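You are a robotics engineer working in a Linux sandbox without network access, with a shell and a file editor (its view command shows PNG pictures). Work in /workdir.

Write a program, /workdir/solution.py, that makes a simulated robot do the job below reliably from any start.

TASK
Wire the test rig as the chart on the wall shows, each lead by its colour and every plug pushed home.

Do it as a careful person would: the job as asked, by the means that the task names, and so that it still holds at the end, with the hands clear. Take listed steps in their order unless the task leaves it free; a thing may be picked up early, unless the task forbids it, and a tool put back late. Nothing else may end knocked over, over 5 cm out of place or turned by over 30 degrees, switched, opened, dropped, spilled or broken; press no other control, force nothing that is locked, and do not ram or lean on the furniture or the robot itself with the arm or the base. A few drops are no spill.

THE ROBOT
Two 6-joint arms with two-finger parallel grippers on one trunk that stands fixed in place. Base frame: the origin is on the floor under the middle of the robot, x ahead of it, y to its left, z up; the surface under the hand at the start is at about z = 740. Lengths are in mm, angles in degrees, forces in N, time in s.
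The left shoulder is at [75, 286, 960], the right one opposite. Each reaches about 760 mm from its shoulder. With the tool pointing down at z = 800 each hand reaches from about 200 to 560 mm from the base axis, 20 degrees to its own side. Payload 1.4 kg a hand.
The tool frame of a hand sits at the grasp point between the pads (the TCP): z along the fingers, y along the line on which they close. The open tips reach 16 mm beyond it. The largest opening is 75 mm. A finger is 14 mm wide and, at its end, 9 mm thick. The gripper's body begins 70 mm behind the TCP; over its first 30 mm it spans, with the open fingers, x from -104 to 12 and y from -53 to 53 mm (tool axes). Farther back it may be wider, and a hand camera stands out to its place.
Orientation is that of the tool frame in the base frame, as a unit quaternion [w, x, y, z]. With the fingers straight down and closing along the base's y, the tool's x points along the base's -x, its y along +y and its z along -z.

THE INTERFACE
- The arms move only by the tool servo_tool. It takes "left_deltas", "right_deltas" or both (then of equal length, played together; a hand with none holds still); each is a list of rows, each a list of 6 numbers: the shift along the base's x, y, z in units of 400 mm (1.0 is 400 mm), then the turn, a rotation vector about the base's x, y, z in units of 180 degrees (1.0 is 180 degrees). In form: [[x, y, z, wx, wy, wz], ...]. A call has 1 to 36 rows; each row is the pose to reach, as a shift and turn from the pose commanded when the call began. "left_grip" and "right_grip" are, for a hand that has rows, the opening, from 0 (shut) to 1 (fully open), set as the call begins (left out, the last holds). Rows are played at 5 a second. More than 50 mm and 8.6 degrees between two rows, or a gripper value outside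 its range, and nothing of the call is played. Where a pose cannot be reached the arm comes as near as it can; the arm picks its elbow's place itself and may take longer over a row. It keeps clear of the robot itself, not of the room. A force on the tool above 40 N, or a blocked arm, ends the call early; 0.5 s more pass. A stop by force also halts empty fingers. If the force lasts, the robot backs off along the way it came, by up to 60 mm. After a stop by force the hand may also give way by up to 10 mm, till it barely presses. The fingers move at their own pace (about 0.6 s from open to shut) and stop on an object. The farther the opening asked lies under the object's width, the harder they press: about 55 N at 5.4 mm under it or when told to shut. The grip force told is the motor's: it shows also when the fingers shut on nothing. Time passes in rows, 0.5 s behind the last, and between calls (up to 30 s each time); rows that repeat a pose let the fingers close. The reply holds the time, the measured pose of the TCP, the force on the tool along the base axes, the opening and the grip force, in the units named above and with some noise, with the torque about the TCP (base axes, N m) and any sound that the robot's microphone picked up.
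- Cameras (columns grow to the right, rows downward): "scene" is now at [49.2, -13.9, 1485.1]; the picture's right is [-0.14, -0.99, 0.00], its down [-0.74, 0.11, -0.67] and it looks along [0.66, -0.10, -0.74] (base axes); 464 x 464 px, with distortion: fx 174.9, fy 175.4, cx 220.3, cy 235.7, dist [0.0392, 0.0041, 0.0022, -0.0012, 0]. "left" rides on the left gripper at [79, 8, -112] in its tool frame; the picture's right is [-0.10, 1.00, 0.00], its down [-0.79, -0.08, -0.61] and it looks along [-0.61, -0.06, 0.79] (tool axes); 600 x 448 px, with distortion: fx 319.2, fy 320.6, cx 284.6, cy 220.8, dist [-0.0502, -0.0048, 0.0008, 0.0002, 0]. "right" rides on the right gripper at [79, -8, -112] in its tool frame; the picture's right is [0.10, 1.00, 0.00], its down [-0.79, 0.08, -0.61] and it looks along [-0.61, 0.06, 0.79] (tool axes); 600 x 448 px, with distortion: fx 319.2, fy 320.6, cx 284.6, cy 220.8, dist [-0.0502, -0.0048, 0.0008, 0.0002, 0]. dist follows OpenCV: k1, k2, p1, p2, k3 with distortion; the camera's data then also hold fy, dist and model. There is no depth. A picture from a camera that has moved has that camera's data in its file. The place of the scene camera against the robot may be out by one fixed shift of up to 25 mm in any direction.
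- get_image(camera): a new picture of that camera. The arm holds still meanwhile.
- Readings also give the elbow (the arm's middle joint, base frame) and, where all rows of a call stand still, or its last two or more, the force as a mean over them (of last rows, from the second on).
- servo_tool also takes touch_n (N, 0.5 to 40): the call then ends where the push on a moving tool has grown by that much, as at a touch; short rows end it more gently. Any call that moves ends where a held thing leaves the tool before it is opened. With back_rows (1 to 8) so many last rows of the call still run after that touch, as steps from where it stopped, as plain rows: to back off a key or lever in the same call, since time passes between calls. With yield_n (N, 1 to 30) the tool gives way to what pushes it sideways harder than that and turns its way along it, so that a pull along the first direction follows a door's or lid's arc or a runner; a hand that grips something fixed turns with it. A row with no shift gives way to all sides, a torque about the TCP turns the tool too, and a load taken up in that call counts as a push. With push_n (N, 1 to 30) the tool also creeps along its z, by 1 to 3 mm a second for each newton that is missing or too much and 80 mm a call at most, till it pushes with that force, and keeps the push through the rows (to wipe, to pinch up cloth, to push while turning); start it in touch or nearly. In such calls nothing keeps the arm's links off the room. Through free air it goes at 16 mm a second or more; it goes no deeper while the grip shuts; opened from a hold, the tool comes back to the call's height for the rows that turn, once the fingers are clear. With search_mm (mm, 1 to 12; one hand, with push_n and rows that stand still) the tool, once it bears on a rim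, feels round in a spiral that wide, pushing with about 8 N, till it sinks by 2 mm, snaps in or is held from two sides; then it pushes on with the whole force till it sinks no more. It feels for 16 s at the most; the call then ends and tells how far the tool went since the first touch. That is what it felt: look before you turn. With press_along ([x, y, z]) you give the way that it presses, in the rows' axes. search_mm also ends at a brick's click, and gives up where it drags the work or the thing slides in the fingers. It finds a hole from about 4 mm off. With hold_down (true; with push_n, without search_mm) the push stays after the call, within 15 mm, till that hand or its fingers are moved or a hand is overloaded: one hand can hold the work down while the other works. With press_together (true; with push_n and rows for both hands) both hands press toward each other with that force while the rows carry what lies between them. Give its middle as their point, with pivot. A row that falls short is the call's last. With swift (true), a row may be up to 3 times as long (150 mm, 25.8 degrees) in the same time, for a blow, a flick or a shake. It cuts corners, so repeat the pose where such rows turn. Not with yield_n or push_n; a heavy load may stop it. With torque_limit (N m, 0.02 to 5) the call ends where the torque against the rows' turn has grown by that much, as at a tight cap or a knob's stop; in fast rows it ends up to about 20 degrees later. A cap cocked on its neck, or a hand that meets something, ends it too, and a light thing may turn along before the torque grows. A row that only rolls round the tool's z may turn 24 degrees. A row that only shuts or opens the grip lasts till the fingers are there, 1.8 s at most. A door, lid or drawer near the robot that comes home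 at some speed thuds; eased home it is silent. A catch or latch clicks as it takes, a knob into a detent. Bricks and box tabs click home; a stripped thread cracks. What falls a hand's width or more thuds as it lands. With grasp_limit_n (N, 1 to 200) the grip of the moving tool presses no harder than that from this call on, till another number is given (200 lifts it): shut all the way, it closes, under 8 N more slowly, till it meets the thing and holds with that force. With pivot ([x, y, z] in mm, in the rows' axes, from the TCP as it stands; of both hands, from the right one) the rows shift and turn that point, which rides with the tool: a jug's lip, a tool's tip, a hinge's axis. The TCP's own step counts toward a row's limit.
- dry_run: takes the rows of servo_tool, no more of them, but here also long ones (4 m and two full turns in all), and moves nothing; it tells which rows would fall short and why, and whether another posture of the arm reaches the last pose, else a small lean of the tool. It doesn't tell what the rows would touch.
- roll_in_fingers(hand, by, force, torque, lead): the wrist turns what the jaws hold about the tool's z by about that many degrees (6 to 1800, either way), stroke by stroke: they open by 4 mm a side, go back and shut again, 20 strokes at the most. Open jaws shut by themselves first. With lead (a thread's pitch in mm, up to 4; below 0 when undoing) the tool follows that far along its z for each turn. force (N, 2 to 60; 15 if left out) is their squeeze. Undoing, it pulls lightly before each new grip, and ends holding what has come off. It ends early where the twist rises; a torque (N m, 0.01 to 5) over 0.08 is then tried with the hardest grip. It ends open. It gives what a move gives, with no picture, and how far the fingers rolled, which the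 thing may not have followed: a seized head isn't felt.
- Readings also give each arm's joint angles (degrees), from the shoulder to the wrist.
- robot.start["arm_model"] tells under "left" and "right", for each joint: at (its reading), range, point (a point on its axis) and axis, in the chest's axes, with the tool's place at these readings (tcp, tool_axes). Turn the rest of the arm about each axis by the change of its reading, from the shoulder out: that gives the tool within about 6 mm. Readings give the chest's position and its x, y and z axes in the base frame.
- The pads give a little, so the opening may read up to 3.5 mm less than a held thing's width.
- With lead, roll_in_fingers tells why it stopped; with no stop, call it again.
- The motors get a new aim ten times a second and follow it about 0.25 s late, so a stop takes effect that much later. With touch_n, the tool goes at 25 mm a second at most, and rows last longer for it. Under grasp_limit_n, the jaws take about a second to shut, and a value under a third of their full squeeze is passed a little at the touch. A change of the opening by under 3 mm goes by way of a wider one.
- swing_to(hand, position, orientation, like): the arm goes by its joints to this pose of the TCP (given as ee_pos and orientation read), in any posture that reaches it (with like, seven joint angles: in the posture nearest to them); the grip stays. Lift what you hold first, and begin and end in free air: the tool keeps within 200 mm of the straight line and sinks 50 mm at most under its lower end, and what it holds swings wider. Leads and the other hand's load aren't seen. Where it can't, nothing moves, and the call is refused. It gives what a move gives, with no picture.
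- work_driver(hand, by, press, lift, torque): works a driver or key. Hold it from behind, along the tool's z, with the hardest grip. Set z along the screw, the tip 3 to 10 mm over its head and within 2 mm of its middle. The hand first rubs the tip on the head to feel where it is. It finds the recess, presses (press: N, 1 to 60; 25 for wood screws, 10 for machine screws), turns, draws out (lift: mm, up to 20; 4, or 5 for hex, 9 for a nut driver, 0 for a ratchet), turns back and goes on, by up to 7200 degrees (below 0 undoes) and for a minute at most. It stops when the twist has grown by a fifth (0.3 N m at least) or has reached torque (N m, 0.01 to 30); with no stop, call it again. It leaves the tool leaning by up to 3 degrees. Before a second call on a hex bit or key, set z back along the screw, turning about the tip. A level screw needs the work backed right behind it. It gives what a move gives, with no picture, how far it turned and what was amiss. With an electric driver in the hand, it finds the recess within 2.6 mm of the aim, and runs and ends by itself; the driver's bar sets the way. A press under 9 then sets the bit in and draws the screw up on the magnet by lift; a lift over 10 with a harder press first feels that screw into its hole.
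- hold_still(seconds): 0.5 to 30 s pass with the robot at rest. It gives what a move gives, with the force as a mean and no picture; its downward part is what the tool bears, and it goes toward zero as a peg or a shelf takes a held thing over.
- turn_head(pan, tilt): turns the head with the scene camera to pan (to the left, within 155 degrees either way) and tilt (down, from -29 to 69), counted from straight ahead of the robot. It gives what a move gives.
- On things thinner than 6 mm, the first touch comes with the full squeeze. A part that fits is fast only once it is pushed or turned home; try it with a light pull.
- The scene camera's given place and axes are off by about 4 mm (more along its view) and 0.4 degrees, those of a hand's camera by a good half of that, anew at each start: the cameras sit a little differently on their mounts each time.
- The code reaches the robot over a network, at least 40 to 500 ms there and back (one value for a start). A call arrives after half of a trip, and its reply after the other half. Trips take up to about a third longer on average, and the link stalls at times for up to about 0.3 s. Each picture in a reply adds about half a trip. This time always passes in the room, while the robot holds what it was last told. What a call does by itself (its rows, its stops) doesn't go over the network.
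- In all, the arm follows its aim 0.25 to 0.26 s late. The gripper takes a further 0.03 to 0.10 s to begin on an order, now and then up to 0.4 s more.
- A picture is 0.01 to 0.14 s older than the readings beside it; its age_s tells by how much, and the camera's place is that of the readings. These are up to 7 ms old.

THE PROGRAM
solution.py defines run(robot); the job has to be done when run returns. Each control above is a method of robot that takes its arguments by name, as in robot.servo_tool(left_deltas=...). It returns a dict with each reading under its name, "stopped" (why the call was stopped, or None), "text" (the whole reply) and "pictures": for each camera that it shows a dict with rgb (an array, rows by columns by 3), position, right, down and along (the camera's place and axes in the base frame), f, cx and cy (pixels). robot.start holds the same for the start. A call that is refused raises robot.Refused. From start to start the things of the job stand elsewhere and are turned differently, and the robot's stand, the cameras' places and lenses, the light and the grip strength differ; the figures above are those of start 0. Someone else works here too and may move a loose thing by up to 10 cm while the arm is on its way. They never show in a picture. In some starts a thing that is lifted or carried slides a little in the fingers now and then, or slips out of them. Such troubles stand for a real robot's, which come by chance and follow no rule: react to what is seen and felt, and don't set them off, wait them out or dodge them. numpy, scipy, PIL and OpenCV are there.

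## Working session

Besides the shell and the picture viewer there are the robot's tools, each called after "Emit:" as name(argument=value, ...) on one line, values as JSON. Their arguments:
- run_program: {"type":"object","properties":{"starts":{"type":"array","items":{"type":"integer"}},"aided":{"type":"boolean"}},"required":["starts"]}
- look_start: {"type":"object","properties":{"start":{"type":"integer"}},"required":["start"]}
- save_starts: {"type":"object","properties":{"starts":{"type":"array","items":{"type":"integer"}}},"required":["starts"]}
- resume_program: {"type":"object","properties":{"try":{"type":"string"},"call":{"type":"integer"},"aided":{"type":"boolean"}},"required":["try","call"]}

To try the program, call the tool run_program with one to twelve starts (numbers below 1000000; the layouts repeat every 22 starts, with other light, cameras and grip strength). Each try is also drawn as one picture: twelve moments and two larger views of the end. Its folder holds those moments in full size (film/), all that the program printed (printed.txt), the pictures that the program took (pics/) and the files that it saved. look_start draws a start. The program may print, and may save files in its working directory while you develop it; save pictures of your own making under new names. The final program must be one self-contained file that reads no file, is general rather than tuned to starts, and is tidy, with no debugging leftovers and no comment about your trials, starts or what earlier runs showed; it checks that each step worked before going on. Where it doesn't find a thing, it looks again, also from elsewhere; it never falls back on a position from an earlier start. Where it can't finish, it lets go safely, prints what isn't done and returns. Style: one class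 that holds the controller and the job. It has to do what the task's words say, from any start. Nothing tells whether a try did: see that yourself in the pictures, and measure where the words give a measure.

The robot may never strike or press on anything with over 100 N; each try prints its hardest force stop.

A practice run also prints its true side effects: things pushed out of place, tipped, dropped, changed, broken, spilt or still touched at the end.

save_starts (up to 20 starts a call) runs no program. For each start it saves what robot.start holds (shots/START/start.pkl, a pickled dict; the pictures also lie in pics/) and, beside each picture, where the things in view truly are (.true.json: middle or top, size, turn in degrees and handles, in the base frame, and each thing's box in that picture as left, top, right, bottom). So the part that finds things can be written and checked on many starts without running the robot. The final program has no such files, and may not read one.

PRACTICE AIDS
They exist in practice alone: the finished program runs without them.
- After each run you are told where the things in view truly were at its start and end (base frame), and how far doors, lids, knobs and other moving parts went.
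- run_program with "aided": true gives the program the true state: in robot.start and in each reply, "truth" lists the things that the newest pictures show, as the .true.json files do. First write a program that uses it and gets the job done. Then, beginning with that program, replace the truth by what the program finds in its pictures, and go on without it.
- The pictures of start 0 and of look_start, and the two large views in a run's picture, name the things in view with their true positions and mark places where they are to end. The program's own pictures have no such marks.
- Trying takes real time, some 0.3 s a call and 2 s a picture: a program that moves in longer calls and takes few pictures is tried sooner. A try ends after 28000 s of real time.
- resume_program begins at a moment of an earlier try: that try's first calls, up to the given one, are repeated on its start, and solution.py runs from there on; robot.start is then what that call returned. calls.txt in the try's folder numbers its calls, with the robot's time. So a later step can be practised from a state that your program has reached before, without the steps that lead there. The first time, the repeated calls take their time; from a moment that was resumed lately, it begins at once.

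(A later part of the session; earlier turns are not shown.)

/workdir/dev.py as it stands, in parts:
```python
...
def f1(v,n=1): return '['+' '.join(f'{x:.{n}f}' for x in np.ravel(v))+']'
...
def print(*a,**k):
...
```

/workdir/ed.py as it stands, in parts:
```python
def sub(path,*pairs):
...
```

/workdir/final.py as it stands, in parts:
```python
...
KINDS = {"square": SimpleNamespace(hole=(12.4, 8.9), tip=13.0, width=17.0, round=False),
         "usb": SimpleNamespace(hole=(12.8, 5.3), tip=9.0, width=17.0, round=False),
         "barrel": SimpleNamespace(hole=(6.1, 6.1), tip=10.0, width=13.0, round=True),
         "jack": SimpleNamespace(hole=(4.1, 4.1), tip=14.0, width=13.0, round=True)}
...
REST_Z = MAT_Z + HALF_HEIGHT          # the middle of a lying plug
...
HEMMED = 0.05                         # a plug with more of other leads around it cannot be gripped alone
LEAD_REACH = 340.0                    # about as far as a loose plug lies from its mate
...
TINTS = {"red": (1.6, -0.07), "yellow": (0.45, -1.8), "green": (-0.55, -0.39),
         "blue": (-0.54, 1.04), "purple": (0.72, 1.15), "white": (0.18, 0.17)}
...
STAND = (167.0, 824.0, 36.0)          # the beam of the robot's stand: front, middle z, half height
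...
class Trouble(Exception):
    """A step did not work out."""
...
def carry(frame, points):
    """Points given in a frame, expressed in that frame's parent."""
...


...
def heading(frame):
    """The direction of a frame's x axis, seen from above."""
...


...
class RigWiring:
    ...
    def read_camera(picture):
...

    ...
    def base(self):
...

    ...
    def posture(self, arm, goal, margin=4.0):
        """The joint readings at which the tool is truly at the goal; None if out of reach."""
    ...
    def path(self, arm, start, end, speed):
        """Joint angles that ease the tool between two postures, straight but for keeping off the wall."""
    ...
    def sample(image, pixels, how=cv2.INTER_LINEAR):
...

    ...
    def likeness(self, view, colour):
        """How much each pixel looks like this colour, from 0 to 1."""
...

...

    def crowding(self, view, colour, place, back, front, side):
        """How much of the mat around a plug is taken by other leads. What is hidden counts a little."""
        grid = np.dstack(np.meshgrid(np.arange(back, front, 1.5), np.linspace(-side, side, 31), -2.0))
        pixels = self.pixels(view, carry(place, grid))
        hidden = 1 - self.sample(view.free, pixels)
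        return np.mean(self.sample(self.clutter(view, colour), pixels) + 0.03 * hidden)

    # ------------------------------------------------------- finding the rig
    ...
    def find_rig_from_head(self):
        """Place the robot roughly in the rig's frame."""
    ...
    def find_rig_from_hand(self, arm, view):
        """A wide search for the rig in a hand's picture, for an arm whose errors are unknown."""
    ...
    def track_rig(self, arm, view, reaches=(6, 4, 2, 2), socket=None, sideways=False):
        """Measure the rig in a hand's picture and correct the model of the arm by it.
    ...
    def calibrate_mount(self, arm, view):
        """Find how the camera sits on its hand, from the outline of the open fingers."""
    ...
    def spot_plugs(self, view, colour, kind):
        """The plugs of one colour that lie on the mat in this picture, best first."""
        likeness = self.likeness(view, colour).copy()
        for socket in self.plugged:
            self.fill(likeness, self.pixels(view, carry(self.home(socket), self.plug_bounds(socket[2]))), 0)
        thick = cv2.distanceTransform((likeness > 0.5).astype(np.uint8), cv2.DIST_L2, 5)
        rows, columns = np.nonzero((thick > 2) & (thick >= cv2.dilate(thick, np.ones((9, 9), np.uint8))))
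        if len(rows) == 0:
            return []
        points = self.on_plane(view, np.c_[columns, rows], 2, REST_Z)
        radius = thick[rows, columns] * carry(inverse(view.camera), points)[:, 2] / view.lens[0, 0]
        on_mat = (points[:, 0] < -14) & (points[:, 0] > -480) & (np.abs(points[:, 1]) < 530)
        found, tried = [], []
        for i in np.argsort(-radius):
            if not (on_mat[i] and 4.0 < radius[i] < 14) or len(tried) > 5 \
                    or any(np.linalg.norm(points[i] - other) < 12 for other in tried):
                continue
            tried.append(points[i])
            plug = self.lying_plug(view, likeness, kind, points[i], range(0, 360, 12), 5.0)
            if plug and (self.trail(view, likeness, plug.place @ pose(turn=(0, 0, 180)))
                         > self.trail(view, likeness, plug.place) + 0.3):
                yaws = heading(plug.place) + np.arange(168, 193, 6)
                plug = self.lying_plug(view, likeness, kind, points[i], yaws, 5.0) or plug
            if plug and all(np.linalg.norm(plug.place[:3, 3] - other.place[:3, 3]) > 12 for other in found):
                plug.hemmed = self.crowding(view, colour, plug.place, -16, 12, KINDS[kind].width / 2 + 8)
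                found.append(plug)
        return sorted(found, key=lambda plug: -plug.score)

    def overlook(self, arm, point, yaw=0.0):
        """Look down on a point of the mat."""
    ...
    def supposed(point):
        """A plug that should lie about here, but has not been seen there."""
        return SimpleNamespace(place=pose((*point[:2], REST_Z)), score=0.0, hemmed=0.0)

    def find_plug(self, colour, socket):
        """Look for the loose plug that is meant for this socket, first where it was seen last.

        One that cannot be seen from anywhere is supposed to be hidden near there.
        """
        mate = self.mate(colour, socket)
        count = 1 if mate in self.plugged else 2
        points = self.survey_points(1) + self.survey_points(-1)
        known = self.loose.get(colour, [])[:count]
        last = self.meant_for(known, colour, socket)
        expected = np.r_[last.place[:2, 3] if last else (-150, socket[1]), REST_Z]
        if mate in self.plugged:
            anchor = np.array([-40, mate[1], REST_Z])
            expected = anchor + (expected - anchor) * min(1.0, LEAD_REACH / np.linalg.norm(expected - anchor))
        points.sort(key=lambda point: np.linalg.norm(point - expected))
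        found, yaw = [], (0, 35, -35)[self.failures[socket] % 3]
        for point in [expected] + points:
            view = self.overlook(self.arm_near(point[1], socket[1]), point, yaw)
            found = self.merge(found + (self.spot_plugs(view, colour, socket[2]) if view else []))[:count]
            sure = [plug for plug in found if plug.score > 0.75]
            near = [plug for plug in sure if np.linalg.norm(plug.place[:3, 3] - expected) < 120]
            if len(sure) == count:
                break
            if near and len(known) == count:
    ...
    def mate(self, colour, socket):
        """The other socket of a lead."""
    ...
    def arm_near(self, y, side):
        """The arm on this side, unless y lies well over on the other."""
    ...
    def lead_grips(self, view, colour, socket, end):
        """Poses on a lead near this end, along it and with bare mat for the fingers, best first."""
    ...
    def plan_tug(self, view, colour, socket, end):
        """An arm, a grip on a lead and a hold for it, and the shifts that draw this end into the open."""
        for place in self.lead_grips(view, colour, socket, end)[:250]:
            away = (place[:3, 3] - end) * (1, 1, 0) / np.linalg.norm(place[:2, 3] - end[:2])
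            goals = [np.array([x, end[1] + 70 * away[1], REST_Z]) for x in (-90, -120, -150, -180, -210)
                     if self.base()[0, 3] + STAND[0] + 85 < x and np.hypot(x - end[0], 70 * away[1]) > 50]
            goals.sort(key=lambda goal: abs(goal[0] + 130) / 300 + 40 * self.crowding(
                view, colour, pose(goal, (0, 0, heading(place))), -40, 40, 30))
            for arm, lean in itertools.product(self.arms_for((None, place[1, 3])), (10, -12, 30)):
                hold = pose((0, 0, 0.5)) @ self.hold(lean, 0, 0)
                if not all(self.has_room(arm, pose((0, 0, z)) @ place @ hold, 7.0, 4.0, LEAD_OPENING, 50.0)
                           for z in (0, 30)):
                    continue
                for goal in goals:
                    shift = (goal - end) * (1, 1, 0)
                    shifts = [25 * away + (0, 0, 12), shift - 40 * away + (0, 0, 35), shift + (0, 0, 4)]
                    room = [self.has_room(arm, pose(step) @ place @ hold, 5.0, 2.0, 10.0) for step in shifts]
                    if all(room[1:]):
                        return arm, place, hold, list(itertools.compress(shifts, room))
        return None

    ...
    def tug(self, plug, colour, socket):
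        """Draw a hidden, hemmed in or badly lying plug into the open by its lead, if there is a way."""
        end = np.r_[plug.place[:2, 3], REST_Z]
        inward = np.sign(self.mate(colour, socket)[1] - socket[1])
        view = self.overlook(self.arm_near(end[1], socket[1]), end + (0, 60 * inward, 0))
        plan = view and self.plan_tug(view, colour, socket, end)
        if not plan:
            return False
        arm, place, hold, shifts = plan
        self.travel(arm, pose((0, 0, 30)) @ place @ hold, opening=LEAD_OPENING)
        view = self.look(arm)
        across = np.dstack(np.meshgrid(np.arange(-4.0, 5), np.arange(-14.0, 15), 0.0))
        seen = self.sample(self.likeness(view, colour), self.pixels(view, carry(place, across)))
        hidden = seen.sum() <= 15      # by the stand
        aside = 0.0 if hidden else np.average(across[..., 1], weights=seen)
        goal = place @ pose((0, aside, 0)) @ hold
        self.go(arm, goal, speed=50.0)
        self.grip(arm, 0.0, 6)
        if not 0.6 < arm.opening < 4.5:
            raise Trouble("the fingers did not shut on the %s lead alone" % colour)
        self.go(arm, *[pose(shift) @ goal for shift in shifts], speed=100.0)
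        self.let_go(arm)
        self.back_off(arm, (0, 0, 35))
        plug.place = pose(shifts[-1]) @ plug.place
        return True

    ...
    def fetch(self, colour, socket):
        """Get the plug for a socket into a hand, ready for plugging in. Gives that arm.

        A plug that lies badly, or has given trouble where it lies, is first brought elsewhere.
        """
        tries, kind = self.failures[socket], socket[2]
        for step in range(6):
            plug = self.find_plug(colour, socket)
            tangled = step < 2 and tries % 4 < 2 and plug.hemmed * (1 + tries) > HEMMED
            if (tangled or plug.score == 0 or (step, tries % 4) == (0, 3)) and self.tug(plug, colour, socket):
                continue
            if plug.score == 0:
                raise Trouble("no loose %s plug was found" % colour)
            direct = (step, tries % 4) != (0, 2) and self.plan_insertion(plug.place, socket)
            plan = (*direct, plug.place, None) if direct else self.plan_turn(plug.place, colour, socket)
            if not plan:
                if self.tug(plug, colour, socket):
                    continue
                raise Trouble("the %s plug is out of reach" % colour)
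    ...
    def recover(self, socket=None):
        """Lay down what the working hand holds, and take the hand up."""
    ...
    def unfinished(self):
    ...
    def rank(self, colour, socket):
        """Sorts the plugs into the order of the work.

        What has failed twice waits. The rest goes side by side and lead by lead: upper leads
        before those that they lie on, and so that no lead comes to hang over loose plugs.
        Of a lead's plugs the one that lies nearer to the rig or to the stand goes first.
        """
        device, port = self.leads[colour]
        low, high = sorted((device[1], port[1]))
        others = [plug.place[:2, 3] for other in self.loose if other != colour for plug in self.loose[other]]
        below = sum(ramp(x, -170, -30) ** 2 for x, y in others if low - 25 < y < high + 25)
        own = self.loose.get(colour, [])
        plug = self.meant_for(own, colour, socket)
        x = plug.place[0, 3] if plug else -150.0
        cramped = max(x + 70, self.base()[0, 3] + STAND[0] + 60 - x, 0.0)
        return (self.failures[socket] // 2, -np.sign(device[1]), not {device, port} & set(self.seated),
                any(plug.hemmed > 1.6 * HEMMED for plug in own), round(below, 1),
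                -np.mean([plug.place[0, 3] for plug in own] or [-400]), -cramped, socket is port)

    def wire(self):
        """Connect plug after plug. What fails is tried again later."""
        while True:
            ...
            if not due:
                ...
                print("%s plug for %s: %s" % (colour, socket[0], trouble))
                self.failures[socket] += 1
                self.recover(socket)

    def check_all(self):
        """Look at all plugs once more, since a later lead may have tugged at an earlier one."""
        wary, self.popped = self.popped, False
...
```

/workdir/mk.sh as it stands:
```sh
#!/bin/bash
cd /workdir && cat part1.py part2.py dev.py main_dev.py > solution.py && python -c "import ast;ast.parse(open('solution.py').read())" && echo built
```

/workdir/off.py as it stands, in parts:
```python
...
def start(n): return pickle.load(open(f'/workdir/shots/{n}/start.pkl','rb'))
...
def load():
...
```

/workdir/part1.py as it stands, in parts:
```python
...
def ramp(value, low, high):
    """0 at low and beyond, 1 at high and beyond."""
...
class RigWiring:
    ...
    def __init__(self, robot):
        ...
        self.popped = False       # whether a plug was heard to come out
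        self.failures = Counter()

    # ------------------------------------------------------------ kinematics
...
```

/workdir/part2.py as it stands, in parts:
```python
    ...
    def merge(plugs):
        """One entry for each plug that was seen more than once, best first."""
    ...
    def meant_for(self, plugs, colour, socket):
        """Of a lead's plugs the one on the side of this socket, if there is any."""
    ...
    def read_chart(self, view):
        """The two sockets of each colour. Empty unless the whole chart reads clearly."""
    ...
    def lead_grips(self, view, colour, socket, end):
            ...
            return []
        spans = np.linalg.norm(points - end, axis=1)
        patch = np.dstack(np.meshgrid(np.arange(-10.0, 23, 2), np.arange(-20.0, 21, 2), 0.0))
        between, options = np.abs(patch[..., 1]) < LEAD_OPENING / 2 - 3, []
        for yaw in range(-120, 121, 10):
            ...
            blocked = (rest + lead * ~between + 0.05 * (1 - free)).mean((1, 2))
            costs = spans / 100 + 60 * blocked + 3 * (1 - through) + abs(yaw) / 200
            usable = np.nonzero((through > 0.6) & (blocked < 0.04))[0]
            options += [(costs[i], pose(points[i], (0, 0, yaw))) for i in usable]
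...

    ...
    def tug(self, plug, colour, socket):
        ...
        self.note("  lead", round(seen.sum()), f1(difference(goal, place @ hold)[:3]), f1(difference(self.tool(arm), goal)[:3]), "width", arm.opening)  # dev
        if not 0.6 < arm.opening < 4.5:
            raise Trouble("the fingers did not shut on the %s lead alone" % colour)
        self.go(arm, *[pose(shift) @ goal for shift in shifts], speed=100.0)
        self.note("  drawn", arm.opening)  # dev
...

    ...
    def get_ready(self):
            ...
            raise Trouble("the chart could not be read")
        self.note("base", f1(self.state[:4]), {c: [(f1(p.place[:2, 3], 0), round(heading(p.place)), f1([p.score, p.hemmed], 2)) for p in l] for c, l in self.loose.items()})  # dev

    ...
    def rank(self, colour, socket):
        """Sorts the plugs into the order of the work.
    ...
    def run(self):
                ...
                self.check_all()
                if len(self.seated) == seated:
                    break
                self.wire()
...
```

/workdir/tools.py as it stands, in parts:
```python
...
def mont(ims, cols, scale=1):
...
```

View /workdir/tmp/a.png

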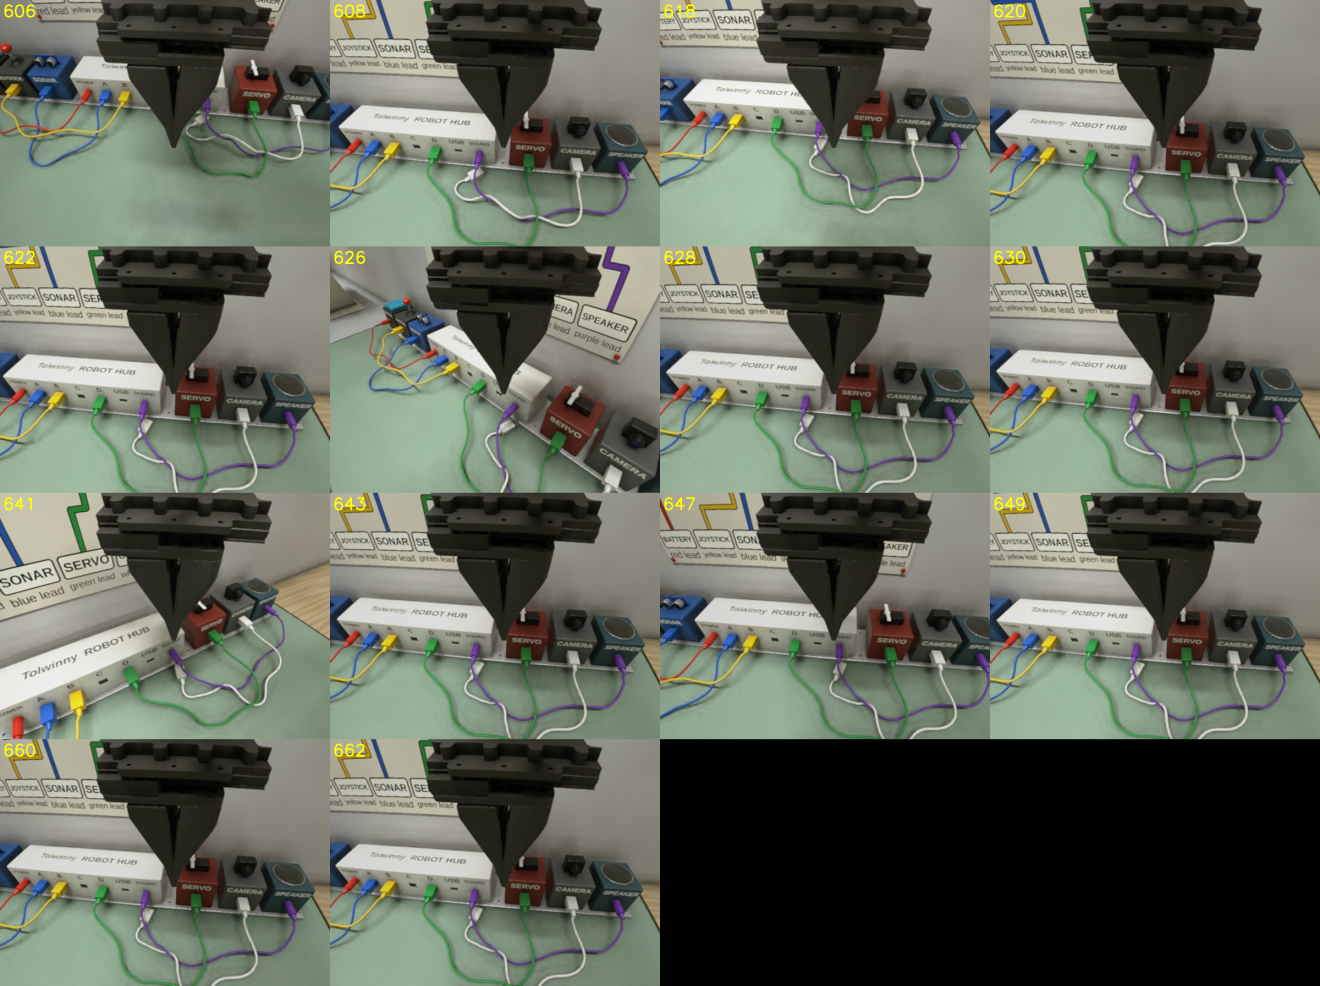

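```bash
cd /workdir && cat > tmp/g.py <<'E'
import glob,re,collections
n=0; multi=collections.Counter(); bad=[]
for f in sorted(glob.glob('runs/03[2-5]*/log.txt')):
    L=open(f).read().split('\n'); seq=[]
    for i,l in enumerate(L):
        if '  inspect' in l:
            name=l.split('inspect')[1].split()[0]
            g=L[i-1] if '  gap' in L[i-1] else None
            ok=False
            if g:
                fits=eval(g[g.index('[('):g.index(')]')+2]); b=max(fits,key=lambda x:x[1]); cov=float(g.split('cover')[1].split()[0]); ok=b[1]>0.4 and cov>0.25
            seq.append((name,ok,i))
    run=0
    for name,ok,i in seq:
        if ok: multi[run]+=1; run=0
        else:
            run+=1
            if run==3: bad.append((f,name,i)); run=0
print(multi,bad)
E
python tmp/g.py; grep -h -A3 " tug " runs/03[2-5]*/log.txt | grep -E "tug|drawn|lead " | cut -c1-170 | head -110
```

```text
Counter({0: 1238, 1: 39, 2: 10}) [('runs/032_start76/log.txt', 'USB', 190), ('runs/032_start76/log.txt', 'USB', 198), ('runs/032_start82/log.txt', 'SPEAKER', 270), ('runs/033_start71/log.txt', 'B', 89), ('runs/033_start71/log.txt', 'A', 279), ('runs/033_start74/log.txt', 'SOUND', 312), ('runs/034_start96/log.txt', 'JOYSTICK', 295), ('runs/034_start96/log.txt', 'B', 325), ('runs/034_start98/log.txt', 'SERVO', 315), ('runs/035_start115/log.txt', 'B', 82)]
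 409/120 tug green [-268 -404] ('right', '[-260 -304]', 40, -12, '[2 25 12 84 30 35 88 70 4]')
 413/121   lead 39 [-0.2 0.2 0.0] [-1.4 0.3 2.8] width 2.2
 414/121   drawn 1.7
 144/ 44 tug red [-269 384] ('left', '[-261 336]', -50, -12, '[4 -25 12 53 -30 35 59 -69 4]')
 148/ 45   lead 36 [-1.7 -1.5 0.0] [-2.9 -0.8 2.8] width 1.5
 149/ 45   drawn 1.5
 325/ 95 tug green [-268 -50] ('right', '[-260 -102]', -50, -12, '[4 -25 12 52 -30 35 58 -69 4]')
 329/ 96   lead 38 [0.4 0.3 0.0] [-2.2 0.6 2.9] width 1.5
 330/ 96   drawn 1.5
 169/ 49 tug red [-246 -35] ('left', '[-246 21]', -60, -12, '[0 25 12 66 30 35 66 70 4]')
 173/ 50   lead 36 [-2.7 -1.5 0.0] [-1.6 3.1 5.9] width 1.7
 174/ 50   drawn 1.0
 450/118 tug green [-248 -408] ('right', '[-244 -352]', -60, -12, '[2 25 12 66 30 35 68 70 4]')
 454/119   lead 39 [1.2 0.7 0.0] [-3.6 2.7 4.9] width 1.8
 455/119   drawn 1.6
 148/ 45 tug red [-271 51] ('left', '[-267 163]', 40, -12, '[1 25 12 89 30 35 91 70 4]')
 152/ 46   lead 0 [0.0 0.0 0.0] [-0.7 0.2 3.8] width 1.9
 153/ 46   drawn 1.8
 136/ 43 tug red [-263 11] ('left', '[-251 131]', 50, -12, '[2 25 12 79 30 35 83 70 4]')
 140/ 44   lead 33 [0.5 -0.4 0.0] [-0.9 2.1 3.5] width 1.5
 141/ 44   drawn 1.8
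 349/104 tug green [-268 -382] ('right', '[-256 -278]', 30, -12, '[3 25 12 53 30 35 58 70 4]')
 353/105   lead 38 [-1.0 1.6 0.0] [-2.3 1.0 1.9] width 1.9
 354/105   drawn 1.8
 146/ 45 tug yellow [-272 -39] ('left', '[-264 77]', 40, -12, '[2 25 12 90 30 35 92 70 4]')
 150/ 46   lead 0 [0.0 0.0 0.0] [5.6 1.2 2.4] width 1.6
 151/ 46   drawn 1.5
 279/ 81 tug purple [-47 37] ('right', '[-59 -87]', -80, 10, '[-2 -25 12 -99 -30 35 -103 -70 4]')
 283/ 82   lead 39 [0.3 0.0 0.0] [-0.5 0.9 3.9] width 1.8
 284/ 82   drawn 1.8
 315/ 91 tug purple [-32 -360] ('right', '[-56 -312]', -30, 30, '[-11 22 12 -40 27 35 -58 63 4]')
 319/ 92   lead 37 [-1.1 -1.8 0.0] [-0.5 -0.0 4.0] width 1.6
 320/ 92   drawn 1.5
  35/ 15 tug blue [-65 59] ('left', '[-81 119]', -40, 10, '[-6 24 12 -44 29 35 -55 68 4]')
  39/ 16   lead 34 [0.2 0.3 0.0] [-0.2 -1.4 4.3] width 1.9
  40/ 16   drawn 1.9
  98/ 32 tug yellow [-38 331] ('left', '[-58 171]', -80, 10, '[-3 -25 12 -77 -30 35 -82 -69 4]')
 102/ 33   lead 30 [2.2 0.4 0.0] [-2.8 0.5 4.4] width 2.2
 103/ 33   drawn 1.9
 153/ 47 tug red [-253 63] ('right', '[-257 123]', -50, -12, '[-2 25 12 76 30 35 73 70 4]')
 158/ 48   lead 36 [1.9 1.6 0.0] [-1.0 1.9 4.4] width 1.5
 159/ 48   drawn 1.5
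 341/100 tug green [-262 -33] ('right', '[-254 -89]', -50, -12, '[4 -25 12 76 -30 35 82 -69 4]')
 345/101   lead 38 [0.9 0.8 0.0] [-0.0 -0.5 2.4] width 1.6
 346/101   drawn 1.3
 225/ 67 tug white [-34 -382] ('right', '[-50 -314]', -60, 30, '[-6 24 12 -107 29 35 -116 68 4]')
 229/ 68   lead 41 [1.4 0.8 0.0] [-0.5 -1.7 3.7] width 1.2
 230/ 68   drawn 1.1
 380/110 tug purple [-150 -120] ('right', '[-90 -188]', 40, 10, '[-56 -22 35 -30 -52 4]')
 384/111   lead 33 [-3.3 4.0 0.0] [-1.6 1.8 4.5] width 1.5
 385/111   drawn 1.5
  35/ 15 tug blue [-34 -64] ('right', '[-34 -16]', 120, -12, '[0 25 12 -86 30 35 -86 70 4]')
  40/ 16   lead 30 [-3.5 -2.0 0.0] [-0.6 -0.3 0.0] width 1.5
  41/ 16   drawn 1.5
 169/ 47 tug red [-246 -36] ('left', '[-250 24]', -60, -12, '[-2 25 12 68 30 35 66 70 4]')
 173/ 48   lead 35 [-0.4 -0.2 0.0] [-1.3 -0.4 5.0] width 1.9
 174/ 48   drawn 1.9
 348/ 95 tug green [-247 -408] ('right', '[-243 -352]', -60, -12, '[2 25 12 65 30 35 67 70 4]')
 352/ 96   lead 39 [-0.3 -0.2 0.0] [-2.3 2.7 4.8] width 1.8
 353/ 96   drawn 1.7
 157/ 46 tug red [-270 53] ('left', '[-266 165]', 40, -12, '[1 25 12 89 30 35 90 70 4]')
 161/ 47   lead 0 [0.0 0.0 0.0] [-2.2 1.6 5.1] width 2.1
 162/ 47   drawn 1.6
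 137/ 43 tug red [-262 11] ('left', '[-250 131]', 50, -12, '[2 25 12 78 30 35 82 70 4]')
 141/ 44   lead 33 [0.5 -0.4 0.0] [-1.3 0.6 2.5] width 1.7
 142/ 44   drawn 1.7
 359/102 tug green [-94 -156] ('right', '[-146 -164]', 10, -12, '[-25 -4 12 -16 -5 35 -56 -11 4]')
 363/103   lead 39 [-0.2 0.9 0.0] [-2.5 1.7 2.3] width 1.5
 364/103   drawn 1.4
 481/120 tug green [-269 -381] ('right', '[-257 -277]', 30, -12, '[3 25 12 54 30 35 59 70 4]')
 485/121   lead 39 [-0.8 1.3 0.0] [-0.9 1.1 3.8] width 2.0
 486/121   drawn 1.9
 194/ 51 tug yellow [-272 -39] ('right', '[-268 9]', -30, -12, '[2 25 12 89 30 35 92 70 4]')
 200/ 52   lead 0 [0.0 0.0 0.0] [-2.3 -0.8 6.8] width 0.9
 201/ 52   drawn 0.5
 364/ 98 tug purple [-47 40] ('right', '[-59 -88]', -80, 10, '[-2 -25 12 -99 -30 35 -103 -70 4]')
 368/ 99   lead 40 [-0.8 -0.1 0.0] [-3.4 0.6 4.8] width 2.2
 369/ 99   drawn 2.2
 376/101 tug purple [-107 -33] ('right', '[-151 -173]', -20, 10, '[-7 -24 12 29 -29 35 17 -67 4]')
 380/102   lead 43 [1.1 2.9 0.0] [-0.7 -1.9 6.1] width 1.2
 381/102   drawn 1.2
 422/112 tug purple [-24 -343] ('right', '[-56 -287]', -30, 30, '[-12 22 12 -46 26 35 -66 61 4]')
 426/113   lead 40 [0.6 1.0 0.0] [0.3 -0.9 5.3] width 1.1
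 427/113   drawn 1.1
 175/ 48 tug red [-253 62] ('right', '[-253 118]', -60, -12, '[0 25 12 73 30 35 73 70 4]')
 180/ 49   lead 34 [0.6 0.4 0.0] [-3.2 2.8 1.9] width 1.4
 181/ 49   drawn 1.4
 398/104 tug green [-261 -32] ('right', '[-257 -80]', -50, -12, '[2 -25 12 78 -30 35 81 -70 4]')
 402/105   lead 38 [0.1 0.1 0.0] [-1.9 -0.1 0.7] width 1.4
 403/105   drawn 1.4
 318/ 92 tug white [-34 -382] ('right', '[-50 -314]', -60, 30, '[-6 24 12 -107 29 35 -116 68 4]')
 322/ 93   lead 39 [2.1 1.2 0.0] [0.2 -2.1 4.2] width 1.5
 323/ 93   drawn 1.5
 358/101 tug green [-266 -403] ('right', '[-258 -303]', 40, -12, '[2 25 12 83 30 35 86 70 4]')
 362/102   lead 36 [-1.4 1.7 0.0] [-2.0 0.5 1.6] width 1.7
 363/102   drawn 1.8
 135/ 43 tug red [-270 385] ('left', '[-262 333]', -40, -12, '[4 -25 12 54 -30 35 60 -69 4]')
 139/ 44   lead 37 [0.7 0.8 0.0] [-2.7 -0.8 4.6] width 1.5
 140/ 44   drawn 1.5
 357/ 97 tug green [-268 -50] ('right', '[-260 -102]', -50, -12, '[4 -25 12 52 -30 35 58 -69 4]')
 361/ 98   lead 37 [0.6 0.5 0.0] [-1.1 0.4 5.7] width 2.1
 362/ 98   drawn 2.1
 114/ 36 tug yellow [-31 21] ('left', '[-75 117]', -70, 30, '[-10 23 12 -102 27 35 -119 64 4]')
 118/ 37   lead 33 [-7.9 -2.9 0.0] [0.9 -1.9 8.3] width 0.1
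## yellow plug for B: the fingers did not shut on the yellow lead alone
 206/ 60 tug white [-34 -382] ('right', '[-50 -314]', -60, 30, '[-6 24 12 -107 29 35 -116 68 4]')
 210/ 61   lead 39 [-0.0 -0.0 0.0] [-1.7 -0.1 4.7] width 1.2
 211/ 61   drawn 1.1
  35/ 15 tug blue [-35 -64] ('right', '[-35 -16]', 120, -12, '[0 25 12 -85 30 35 -85 70 4]')
  40/ 16   lead 31 [-3.5 -2.0 0.0] [1.1 0.8 1.2] width 1.7
```

```bash
cd /workdir && cat ed.py && cat > tmp/e1.py <<'E'
from ed import sub, method
sub('part1.py','''    def crowding(self, view, colour, place, back, front, side):
        """How much of the mat around a plug is taken by other leads. What is hidden counts a little."""
        grid = np.dstack(np.meshgrid(np.arange(back, front, 1.5), np.linspace(-side, side, 31), -2.0))
        pixels = self.pixels(view, carry(place, grid))
        hidden = 1 - self.sample(view.free, pixels)
        return np.mean(self.sample(self.clutter(view, colour), pixels) + 0.03 * hidden)
''','''    def surroundings(self, view, place, back, front, side):
        """The pixels of a patch of the mat around a plug."""
        grid = np.dstack(np.meshgrid(np.arange(back, front, 1.5), np.linspace(-side, side, 31), -2.0))
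        return self.pixels(view, carry(place, grid))

    def crowding(self, view, colour, place, *patch):
        """How much of the mat around a plug is taken by other leads. What is hidden counts a little."""
        pixels = self.surroundings(view, place, *patch)
        hidden = 1 - self.sample(view.free, pixels)
        return np.mean(self.sample(self.clutter(view, colour), pixels) + 0.03 * hidden)

    def neighbour(self, view, colour, place, *patch):
        """The colour of the other lead that takes most of the mat around a plug."""
        pixels = self.surroundings(view, place, *patch)
        clutter = self.sample(self.clutter(view, colour), pixels)
        return max((other for other in TINTS if other != colour),
                   key=lambda other: np.sum(self.sample(self.likeness(view, other), pixels) * clutter))
''',
'''                plug.hemmed = self.crowding(view, colour, plug.place, -16, 12, KINDS[kind].width / 2 + 8)
''','''                patch = (plug.place, -16, 12, KINDS[kind].width / 2 + 8)
                plug.hemmed = self.crowding(view, colour, *patch)
                plug.beside = self.neighbour(view, colour, *patch)
''')
sub('part2.py','''score=0.0, hemmed=0.0)''','''score=0.0, hemmed=0.0, beside=None)''',
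'''        cramped = max(x + 70, self.base()[0, 3] + STAND[0] + 60 - x, 0.0)
        return (self.failures[socket] // 2, -np.sign(device[1]), not {device, port} & set(self.seated),
                any(plug.hemmed > 1.6 * HEMMED for plug in own), round(below, 1),
                -np.mean([plug.place[0, 3] for plug in own] or [-400]), -cramped, socket is port)
''','''        cramped = max(x + 70, self.base()[0, 3] + STAND[0] + 60 - x, 0.0)
        unwired = {other for other, _ in self.unfinished()}
        covered = any(plug.hemmed > 1.6 * HEMMED and plug.beside in unwired for plug in own)
        return (self.failures[socket] // 2, -np.sign(device[1]), not {device, port} & set(self.seated),
                covered, round(below, 1), -np.mean([plug.place[0, 3] for plug in own] or [-400]),
                -cramped, socket is port)
''',
'''                self.failures[socket] += 1
                self.recover(socket)
''','''                self.failures[socket] += 1
                self.recover(socket)
            if self.popped:
                self.check_all()
''',
'''        for step in range(6):
            plug = self.find_plug(colour, socket)
''','''        for step in range(6):
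            if self.popped:
                raise Trouble("another plug was heard to come out")
            plug = self.find_plug(colour, socket)
''',
'''        view = self.overlook(self.arm_near(end[1], socket[1]), end + (0, 60 * inward, 0))
        plan = view and self.plan_tug(view, colour, socket, end)
''','''        looks = [(end + (0, 60 * inward, 0), 0), (np.array([-125, end[1] + 50 * inward, REST_Z]), 15 * inward)]
        for point, yaw in looks[::-1] if self.failures[socket] > 3 else looks:
            view = self.overlook(self.arm_near(end[1], socket[1]), point, yaw)
            plan = view and self.plan_tug(view, colour, socket, end)
            if plan:
                break
''',
'''        for place in self.lead_grips(view, colour, socket, end)[:250]:
            away = (place[:3, 3] - end) * (1, 1, 0) / np.linalg.norm(place[:2, 3] - end[:2])
            goals = [np.array([x, end[1] + 70 * away[1], REST_Z]) for x in (-90, -120, -150, -180, -210)
                     if self.base()[0, 3] + STAND[0] + 85 < x and np.hypot(x - end[0], 70 * away[1]) > 50]
''','''        mate = self.mate(colour, socket)
        for place in self.lead_grips(view, colour, socket, end)[:250]:
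            span = np.linalg.norm(place[:2, 3] - end[:2])
            away = (place[:3, 3] - end) * (1, 1, 0) / span
            goals = [np.array([x, end[1] + 70 * away[1], REST_Z]) for x in (-90, -120, -150, -180, -210)
                     if self.base()[0, 3] + STAND[0] + 85 < x and np.hypot(x - end[0], 70 * away[1]) > 50]
            if mate in self.plugged:      # the rest of the lead has to stay slack
                rest = place[:2, 3] - (-40, mate[1])
                most = max(LEAD_REACH - 1.1 * span, np.linalg.norm(rest))
                goals = [goal for goal in goals if np.linalg.norm(rest + (goal - end)[:2]) < most]
''',
'''[(f1(p.place[:2, 3], 0), round(heading(p.place)), f1([p.score, p.hemmed], 2)) for p in l] for c''','''[(f1(p.place[:2, 3], 0), round(heading(p.place)), f1([p.score, p.hemmed], 2), p.beside) for p in l] for c''')
E
PYTHONPATH=. python tmp/e1.py; ./mk.sh; cp final.py solution.py
```

```text
def sub(path,*pairs):
    s=open(path).read()
    for a,b in zip(pairs[::2],pairs[1::2]):
        assert s.count(a)==1,(s.count(a),a)
        s=s.replace(a,b)
    open(path,'w').write(s)
def method(path,name,new):
    """replace a whole method (with its decorator) by new text; new='' deletes it"""
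    import re
    s=open(path).read()
    m=re.search(r'(    @staticmethod\n)?    def %s\(.*?(?=\n    @staticmethod|\n    def |\n    # ---|\Z)'%name,s,re.S)
    assert m,name
    s=s[:m.start()]+(new.strip('\n')+'\n' if new else '')+s[m.end()+(0 if new else 1):]
    open(path,'w').write(s)
built
```

```bash
cd /workdir && cat > tmp/e1.py <<'E'
from ed import sub, method
sub('part2.py','''                if len(self.seated) == seated:
''','''                if len(self.seated) == seated and not self.popped:
''')
E
PYTHONPATH=. python tmp/e1.py; cat > off2.py <<'E'
# offline controller from the pictures of a final run
import glob,json,os,cv2,numpy as np
from off import *
class Pics:
    class Refused(Exception): pass
    def __init__(s,run,n):
        s.start=start(n); s.F={int(os.path.basename(f).split('_')[0]):f for f in glob.glob(f'/workdir/runs/{run}/pics/*.png')}
    def turn_head(s,**k): pass
    def get_image(s,camera):
        f=s.F[s.k]; p=json.load(open(f[:-3]+'json')); p['rgb']=cv2.imread(f)[:,:,::-1].copy(); assert camera in f,(f,camera)
        return {'pictures':{camera:p}}
    def look(s,w,k,opening=0.0):
        s.k=k; a=w.arms['left' if 'left' in s.F[k] else 'right']; a.opening=opening
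        p=s.get_image(a.hand)['pictures'][a.hand]
        tool=w.read_camera(p)@np.linalg.inv(a.told_mount)
        q=w.posture(a,w.base()@tool,0.0)
        if q is not None: a.q=q
        return a,w.look(a)
def boot(run,n,g):
    P=Pics(run,n); w=g['RigWiring'](P); K=sorted(k for k in P.F if k)
    P.k=K[0]; w.find_rig_from_head(); ready=set()
    for i,k in enumerate(K[1:18],1):
        h='left' if 'left' in P.F[k] else 'right'
        if h not in ready:
            a,v=P.look(w,k,75.0); ok=w.calibrate_mount(a,v); a,v=P.look(w,K[i+1]); print(k,h,ok,w.find_rig_from_hand(a,v)); ready.add(h); skip=K[i+1]
        elif k!=skip:
            a,v=P.look(w,k)
            if not w.leads: w.leads=w.read_chart(v)
            elif k<42:
                w.track_rig(a,v)
                for colour,(device,_) in w.leads.items(): w.loose[colour]=w.merge(w.loose.get(colour,[])+w.spot_plugs(v,colour,device[2]))[:2]
    return P,w
E
cat > t83.py <<'E'
from off2 import *
import sys
g=load(); g['_LOG']=sys.stdout; f1=g['f1']
P,w=boot('036_start1022',1022,g)
for c,l in w.loose.items(): print(c,[(f1(p.place[:2,3],0),f1([p.score,p.hemmed],2),p.beside) for p in l])
S={s[0]:s for s in g['PORTS']+g['DEVICES']}
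import copy
loose=copy.deepcopy(w.loose)
while w.unfinished():
    c,s=min(w.unfinished(),key=lambda j:w.rank(*j)); print(c,s[0],end='; '); w.seated[s]=1; w.plugged[s]=c
    p=w.meant_for(w.loose[c],c,s); w.loose[c]=[q for q in w.loose[c] if q is not p]
print()
del w.plugged[S['USB']]
for k in (606,608,618,620,626,641,647):
    a,v=P.look(w,k); ok=w.track_rig(a,v); w.mat_view=v
    f=w.spot_plugs(v,'white','usb'); end=np.r_[f[0].place[:2,3] if f else (-24,-126),g['REST_Z']]
    G=w.lead_grips(v,'white',S['USB'],end)
    plan=w.plan_tug(v,'white',S['USB'],end)
    print(k,ok,f1(end,0),len(G),[f1(p[:2,3],0) for p in G[:250:50]],plan and (plan[0].hand,f1(plan[1][:2,3],0),round(g['heading'](plan[1])),f1(plan[3],0)))
E
python t83.py
```

```text
7 right True True
   0/ -1 chart ['red', 'blue', 'yellow', None, 'green', 'white', 'purple'] ['red', 'yellow', 'blue', 'green', 'white', 'purple']
26 left True True
red [('[-206 57]', '[1.10 0.00]', 'yellow'), ('[-214 418]', '[1.09 0.00]', 'yellow')]
yellow [('[-157 50]', '[1.15 0.00]', 'red'), ('[-176 413]', '[1.07 0.00]', 'red')]
green [('[-220 -57]', '[1.11 0.00]', 'red'), ('[-271 -404]', '[1.06 0.00]', 'red')]
blue [('[-47 -70]', '[1.16 0.00]', 'red'), ('[-92 283]', '[1.14 0.00]', 'red')]
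purple [('[-87 -73]', '[1.13 0.07]', 'white'), ('[-51 -412]', '[1.11 0.00]', 'white')]
white [('[-117 32]', '[1.09 0.00]', 'red'), ('[-46 -315]', '[1.05 0.00]', 'purple')]
blue A; blue SONAR; red BATTERY; red POWER; yellow JOYSTICK; yellow B; white CAMERA; white USB; purple SPEAKER; purple SOUND; green SERVO; green D; 
606 False [-31 -115 -36] 0 [] None
608 True [-25 -114 -36] 127 ['[-81 -174]', '[-77 -170]', '[-69 -154]'] ('right', '[-81 -174]', 50, '[-17 -18 12 -38 -22 35 -65 -51 4]')
618 True [-22 -122 -36] 16 ['[-78 -122]'] ('right', '[-78 -122]', 40, '[-25 0 12 -28 0 35 -68 0 4]')
620 True [-29 -123 -36] 3 ['[-77 -119]'] ('right', '[-77 -119]', 40, '[-25 2 12 -21 2 35 -61 6 4]')
626 False [-29 -121 -36] 0 [] None
641 True [-29 -123 -36] 56 ['[-77 -127]', '[-81 -131]'] ('right', '[-77 -127]', 40, '[-25 -2 12 -21 -2 35 -61 -6 4]')
647 True [-28 -123 -36] 19 ['[-76 -123]'] ('right', '[-76 -123]', 40, '[-25 0 12 -22 0 35 -62 0 4]')
```

```bash
cd /workdir && cat >> t83.py <<'E'
from tools import mont
ims=[]
for k in (618,641):
    a,v=P.look(w,k); w.track_rig(a,v)
    x,y=np.meshgrid(np.arange(20,-260,-.5),np.arange(40,-420,-.5),indexing='ij'); px=w.pixels(v,np.dstack([x,y,np.full_like(x,g['LEAD_Z'])]))
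    im=w.sample(bgr(v),px); own=w.sample(w.likeness(v,'white'),px); cl=w.sample(w.clutter(v,'white'),px)
    ims+=[im,(np.dstack([own,own,np.maximum(own,cl)])*255).astype(np.uint8)]
cv2.imwrite('tmp/a.png',mont(ims,2,0.75))
E
python t83.py >/dev/null; python t4.py 036_start1022 "[610,632,634,664,666]"; cp tmp/a.png tmp/b.png; python t83.py > /dev/null; ls runs/036_start1022/pics | grep png | tail -32 | tr '\n' ' '
```

```text
641_right.png 643_right.png 647_right.png 649_right.png 651_right.png 658_right.png 660_right.png 662_right.png 666_right.png 668_right.png 670_right.png 673_right.png 675_right.png 677_right.png 679_right.png 683_right.png 685_right.png 687_right.png 694_right.png 696_right.png 698_right.png 702_right.png 704_right.png 706_right.png 708_right.png 710_right.png 713_left.png 716_left.png 718_left.png 720_left.png 722_left.png 724_left.png 
```

View /workdir/tmp/a.png

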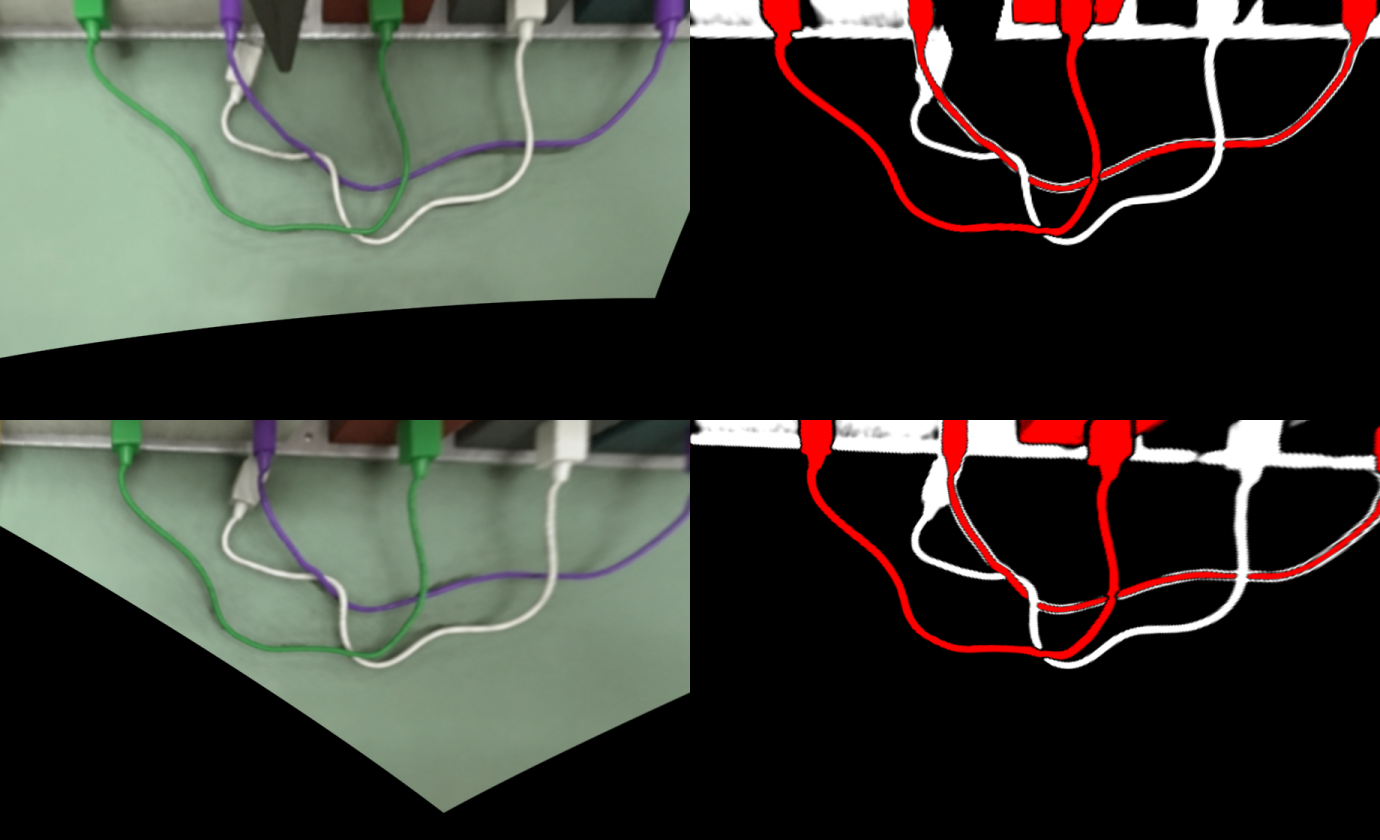

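```bash
cd /workdir && python t4.py 036_start1022 "[610,651,687,483]"
```

```text
(no output)
```

View /workdir/tmp/a.png

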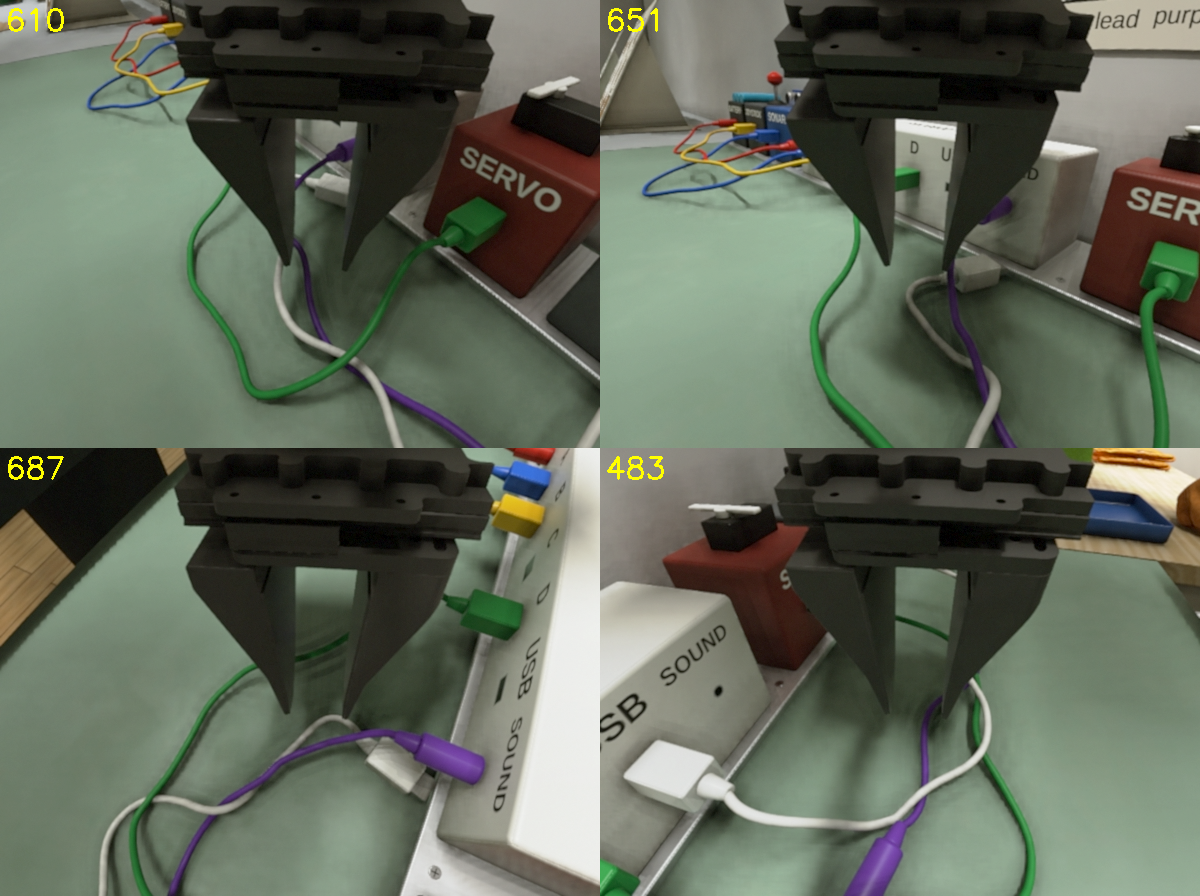

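```bash
cd /workdir && cat > tmp/e1.py <<'E'
from ed import sub, method
sub('part1.py','''        self.failures = Counter()
''','''        self.poor_grips = []      # the points at which the fingers did not get a lead alone
        self.failures = Counter()
''')
sub('part2.py','''                most = max(LEAD_REACH - 1.1 * span, np.linalg.norm(rest))
''','''                most = (LEAD_REACH - span + np.linalg.norm(rest)) / 2
''',
'''        spans = np.linalg.norm(points - end, axis=1)
''','''        spans = np.linalg.norm(points - end, axis=1)
        tried = sum(ramp(np.linalg.norm(points - poor, axis=1), 35, 5) for poor in self.poor_grips)
''',
'''            costs = spans / 100 + 60 * blocked + 3 * (1 - through) + abs(yaw) / 200
''','''            costs = spans / 100 + 60 * blocked + 3 * (1 - through) + abs(yaw) / 200 + 2 * tried
''',
'''        if not 0.6 < arm.opening < 4.5:
''','''        if not 0.6 < arm.opening < 4.5:
            self.poor_grips.append(place[:3, 3])
''')
E
PYTHONPATH=. python tmp/e1.py; python t83.py | tail -7; ./mk.sh
```

```text
606 False [-31 -115 -36] 0 [] None
608 True [-25 -114 -36] 127 ['[-81 -174]', '[-77 -170]', '[-69 -154]'] ('right', '[-81 -174]', 50, '[-17 -18 12 -38 -22 35 -65 -51 4]')
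618 True [-22 -122 -36] 16 ['[-78 -122]'] ('right', '[-78 -122]', 40, '[-25 0 12 -28 0 35 -68 0 4]')
620 True [-29 -123 -36] 3 ['[-77 -119]'] ('right', '[-77 -119]', 40, '[-25 2 12 -21 2 35 -61 6 4]')
626 False [-29 -121 -36] 0 [] None
641 True [-29 -123 -36] 56 ['[-77 -127]', '[-81 -131]'] ('right', '[-77 -127]', 40, '[-25 -2 12 -21 -2 35 -61 -6 4]')
647 True [-28 -123 -36] 19 ['[-76 -123]'] ('right', '[-76 -123]', 40, '[-25 0 12 -22 0 35 -62 0 4]')
built
```

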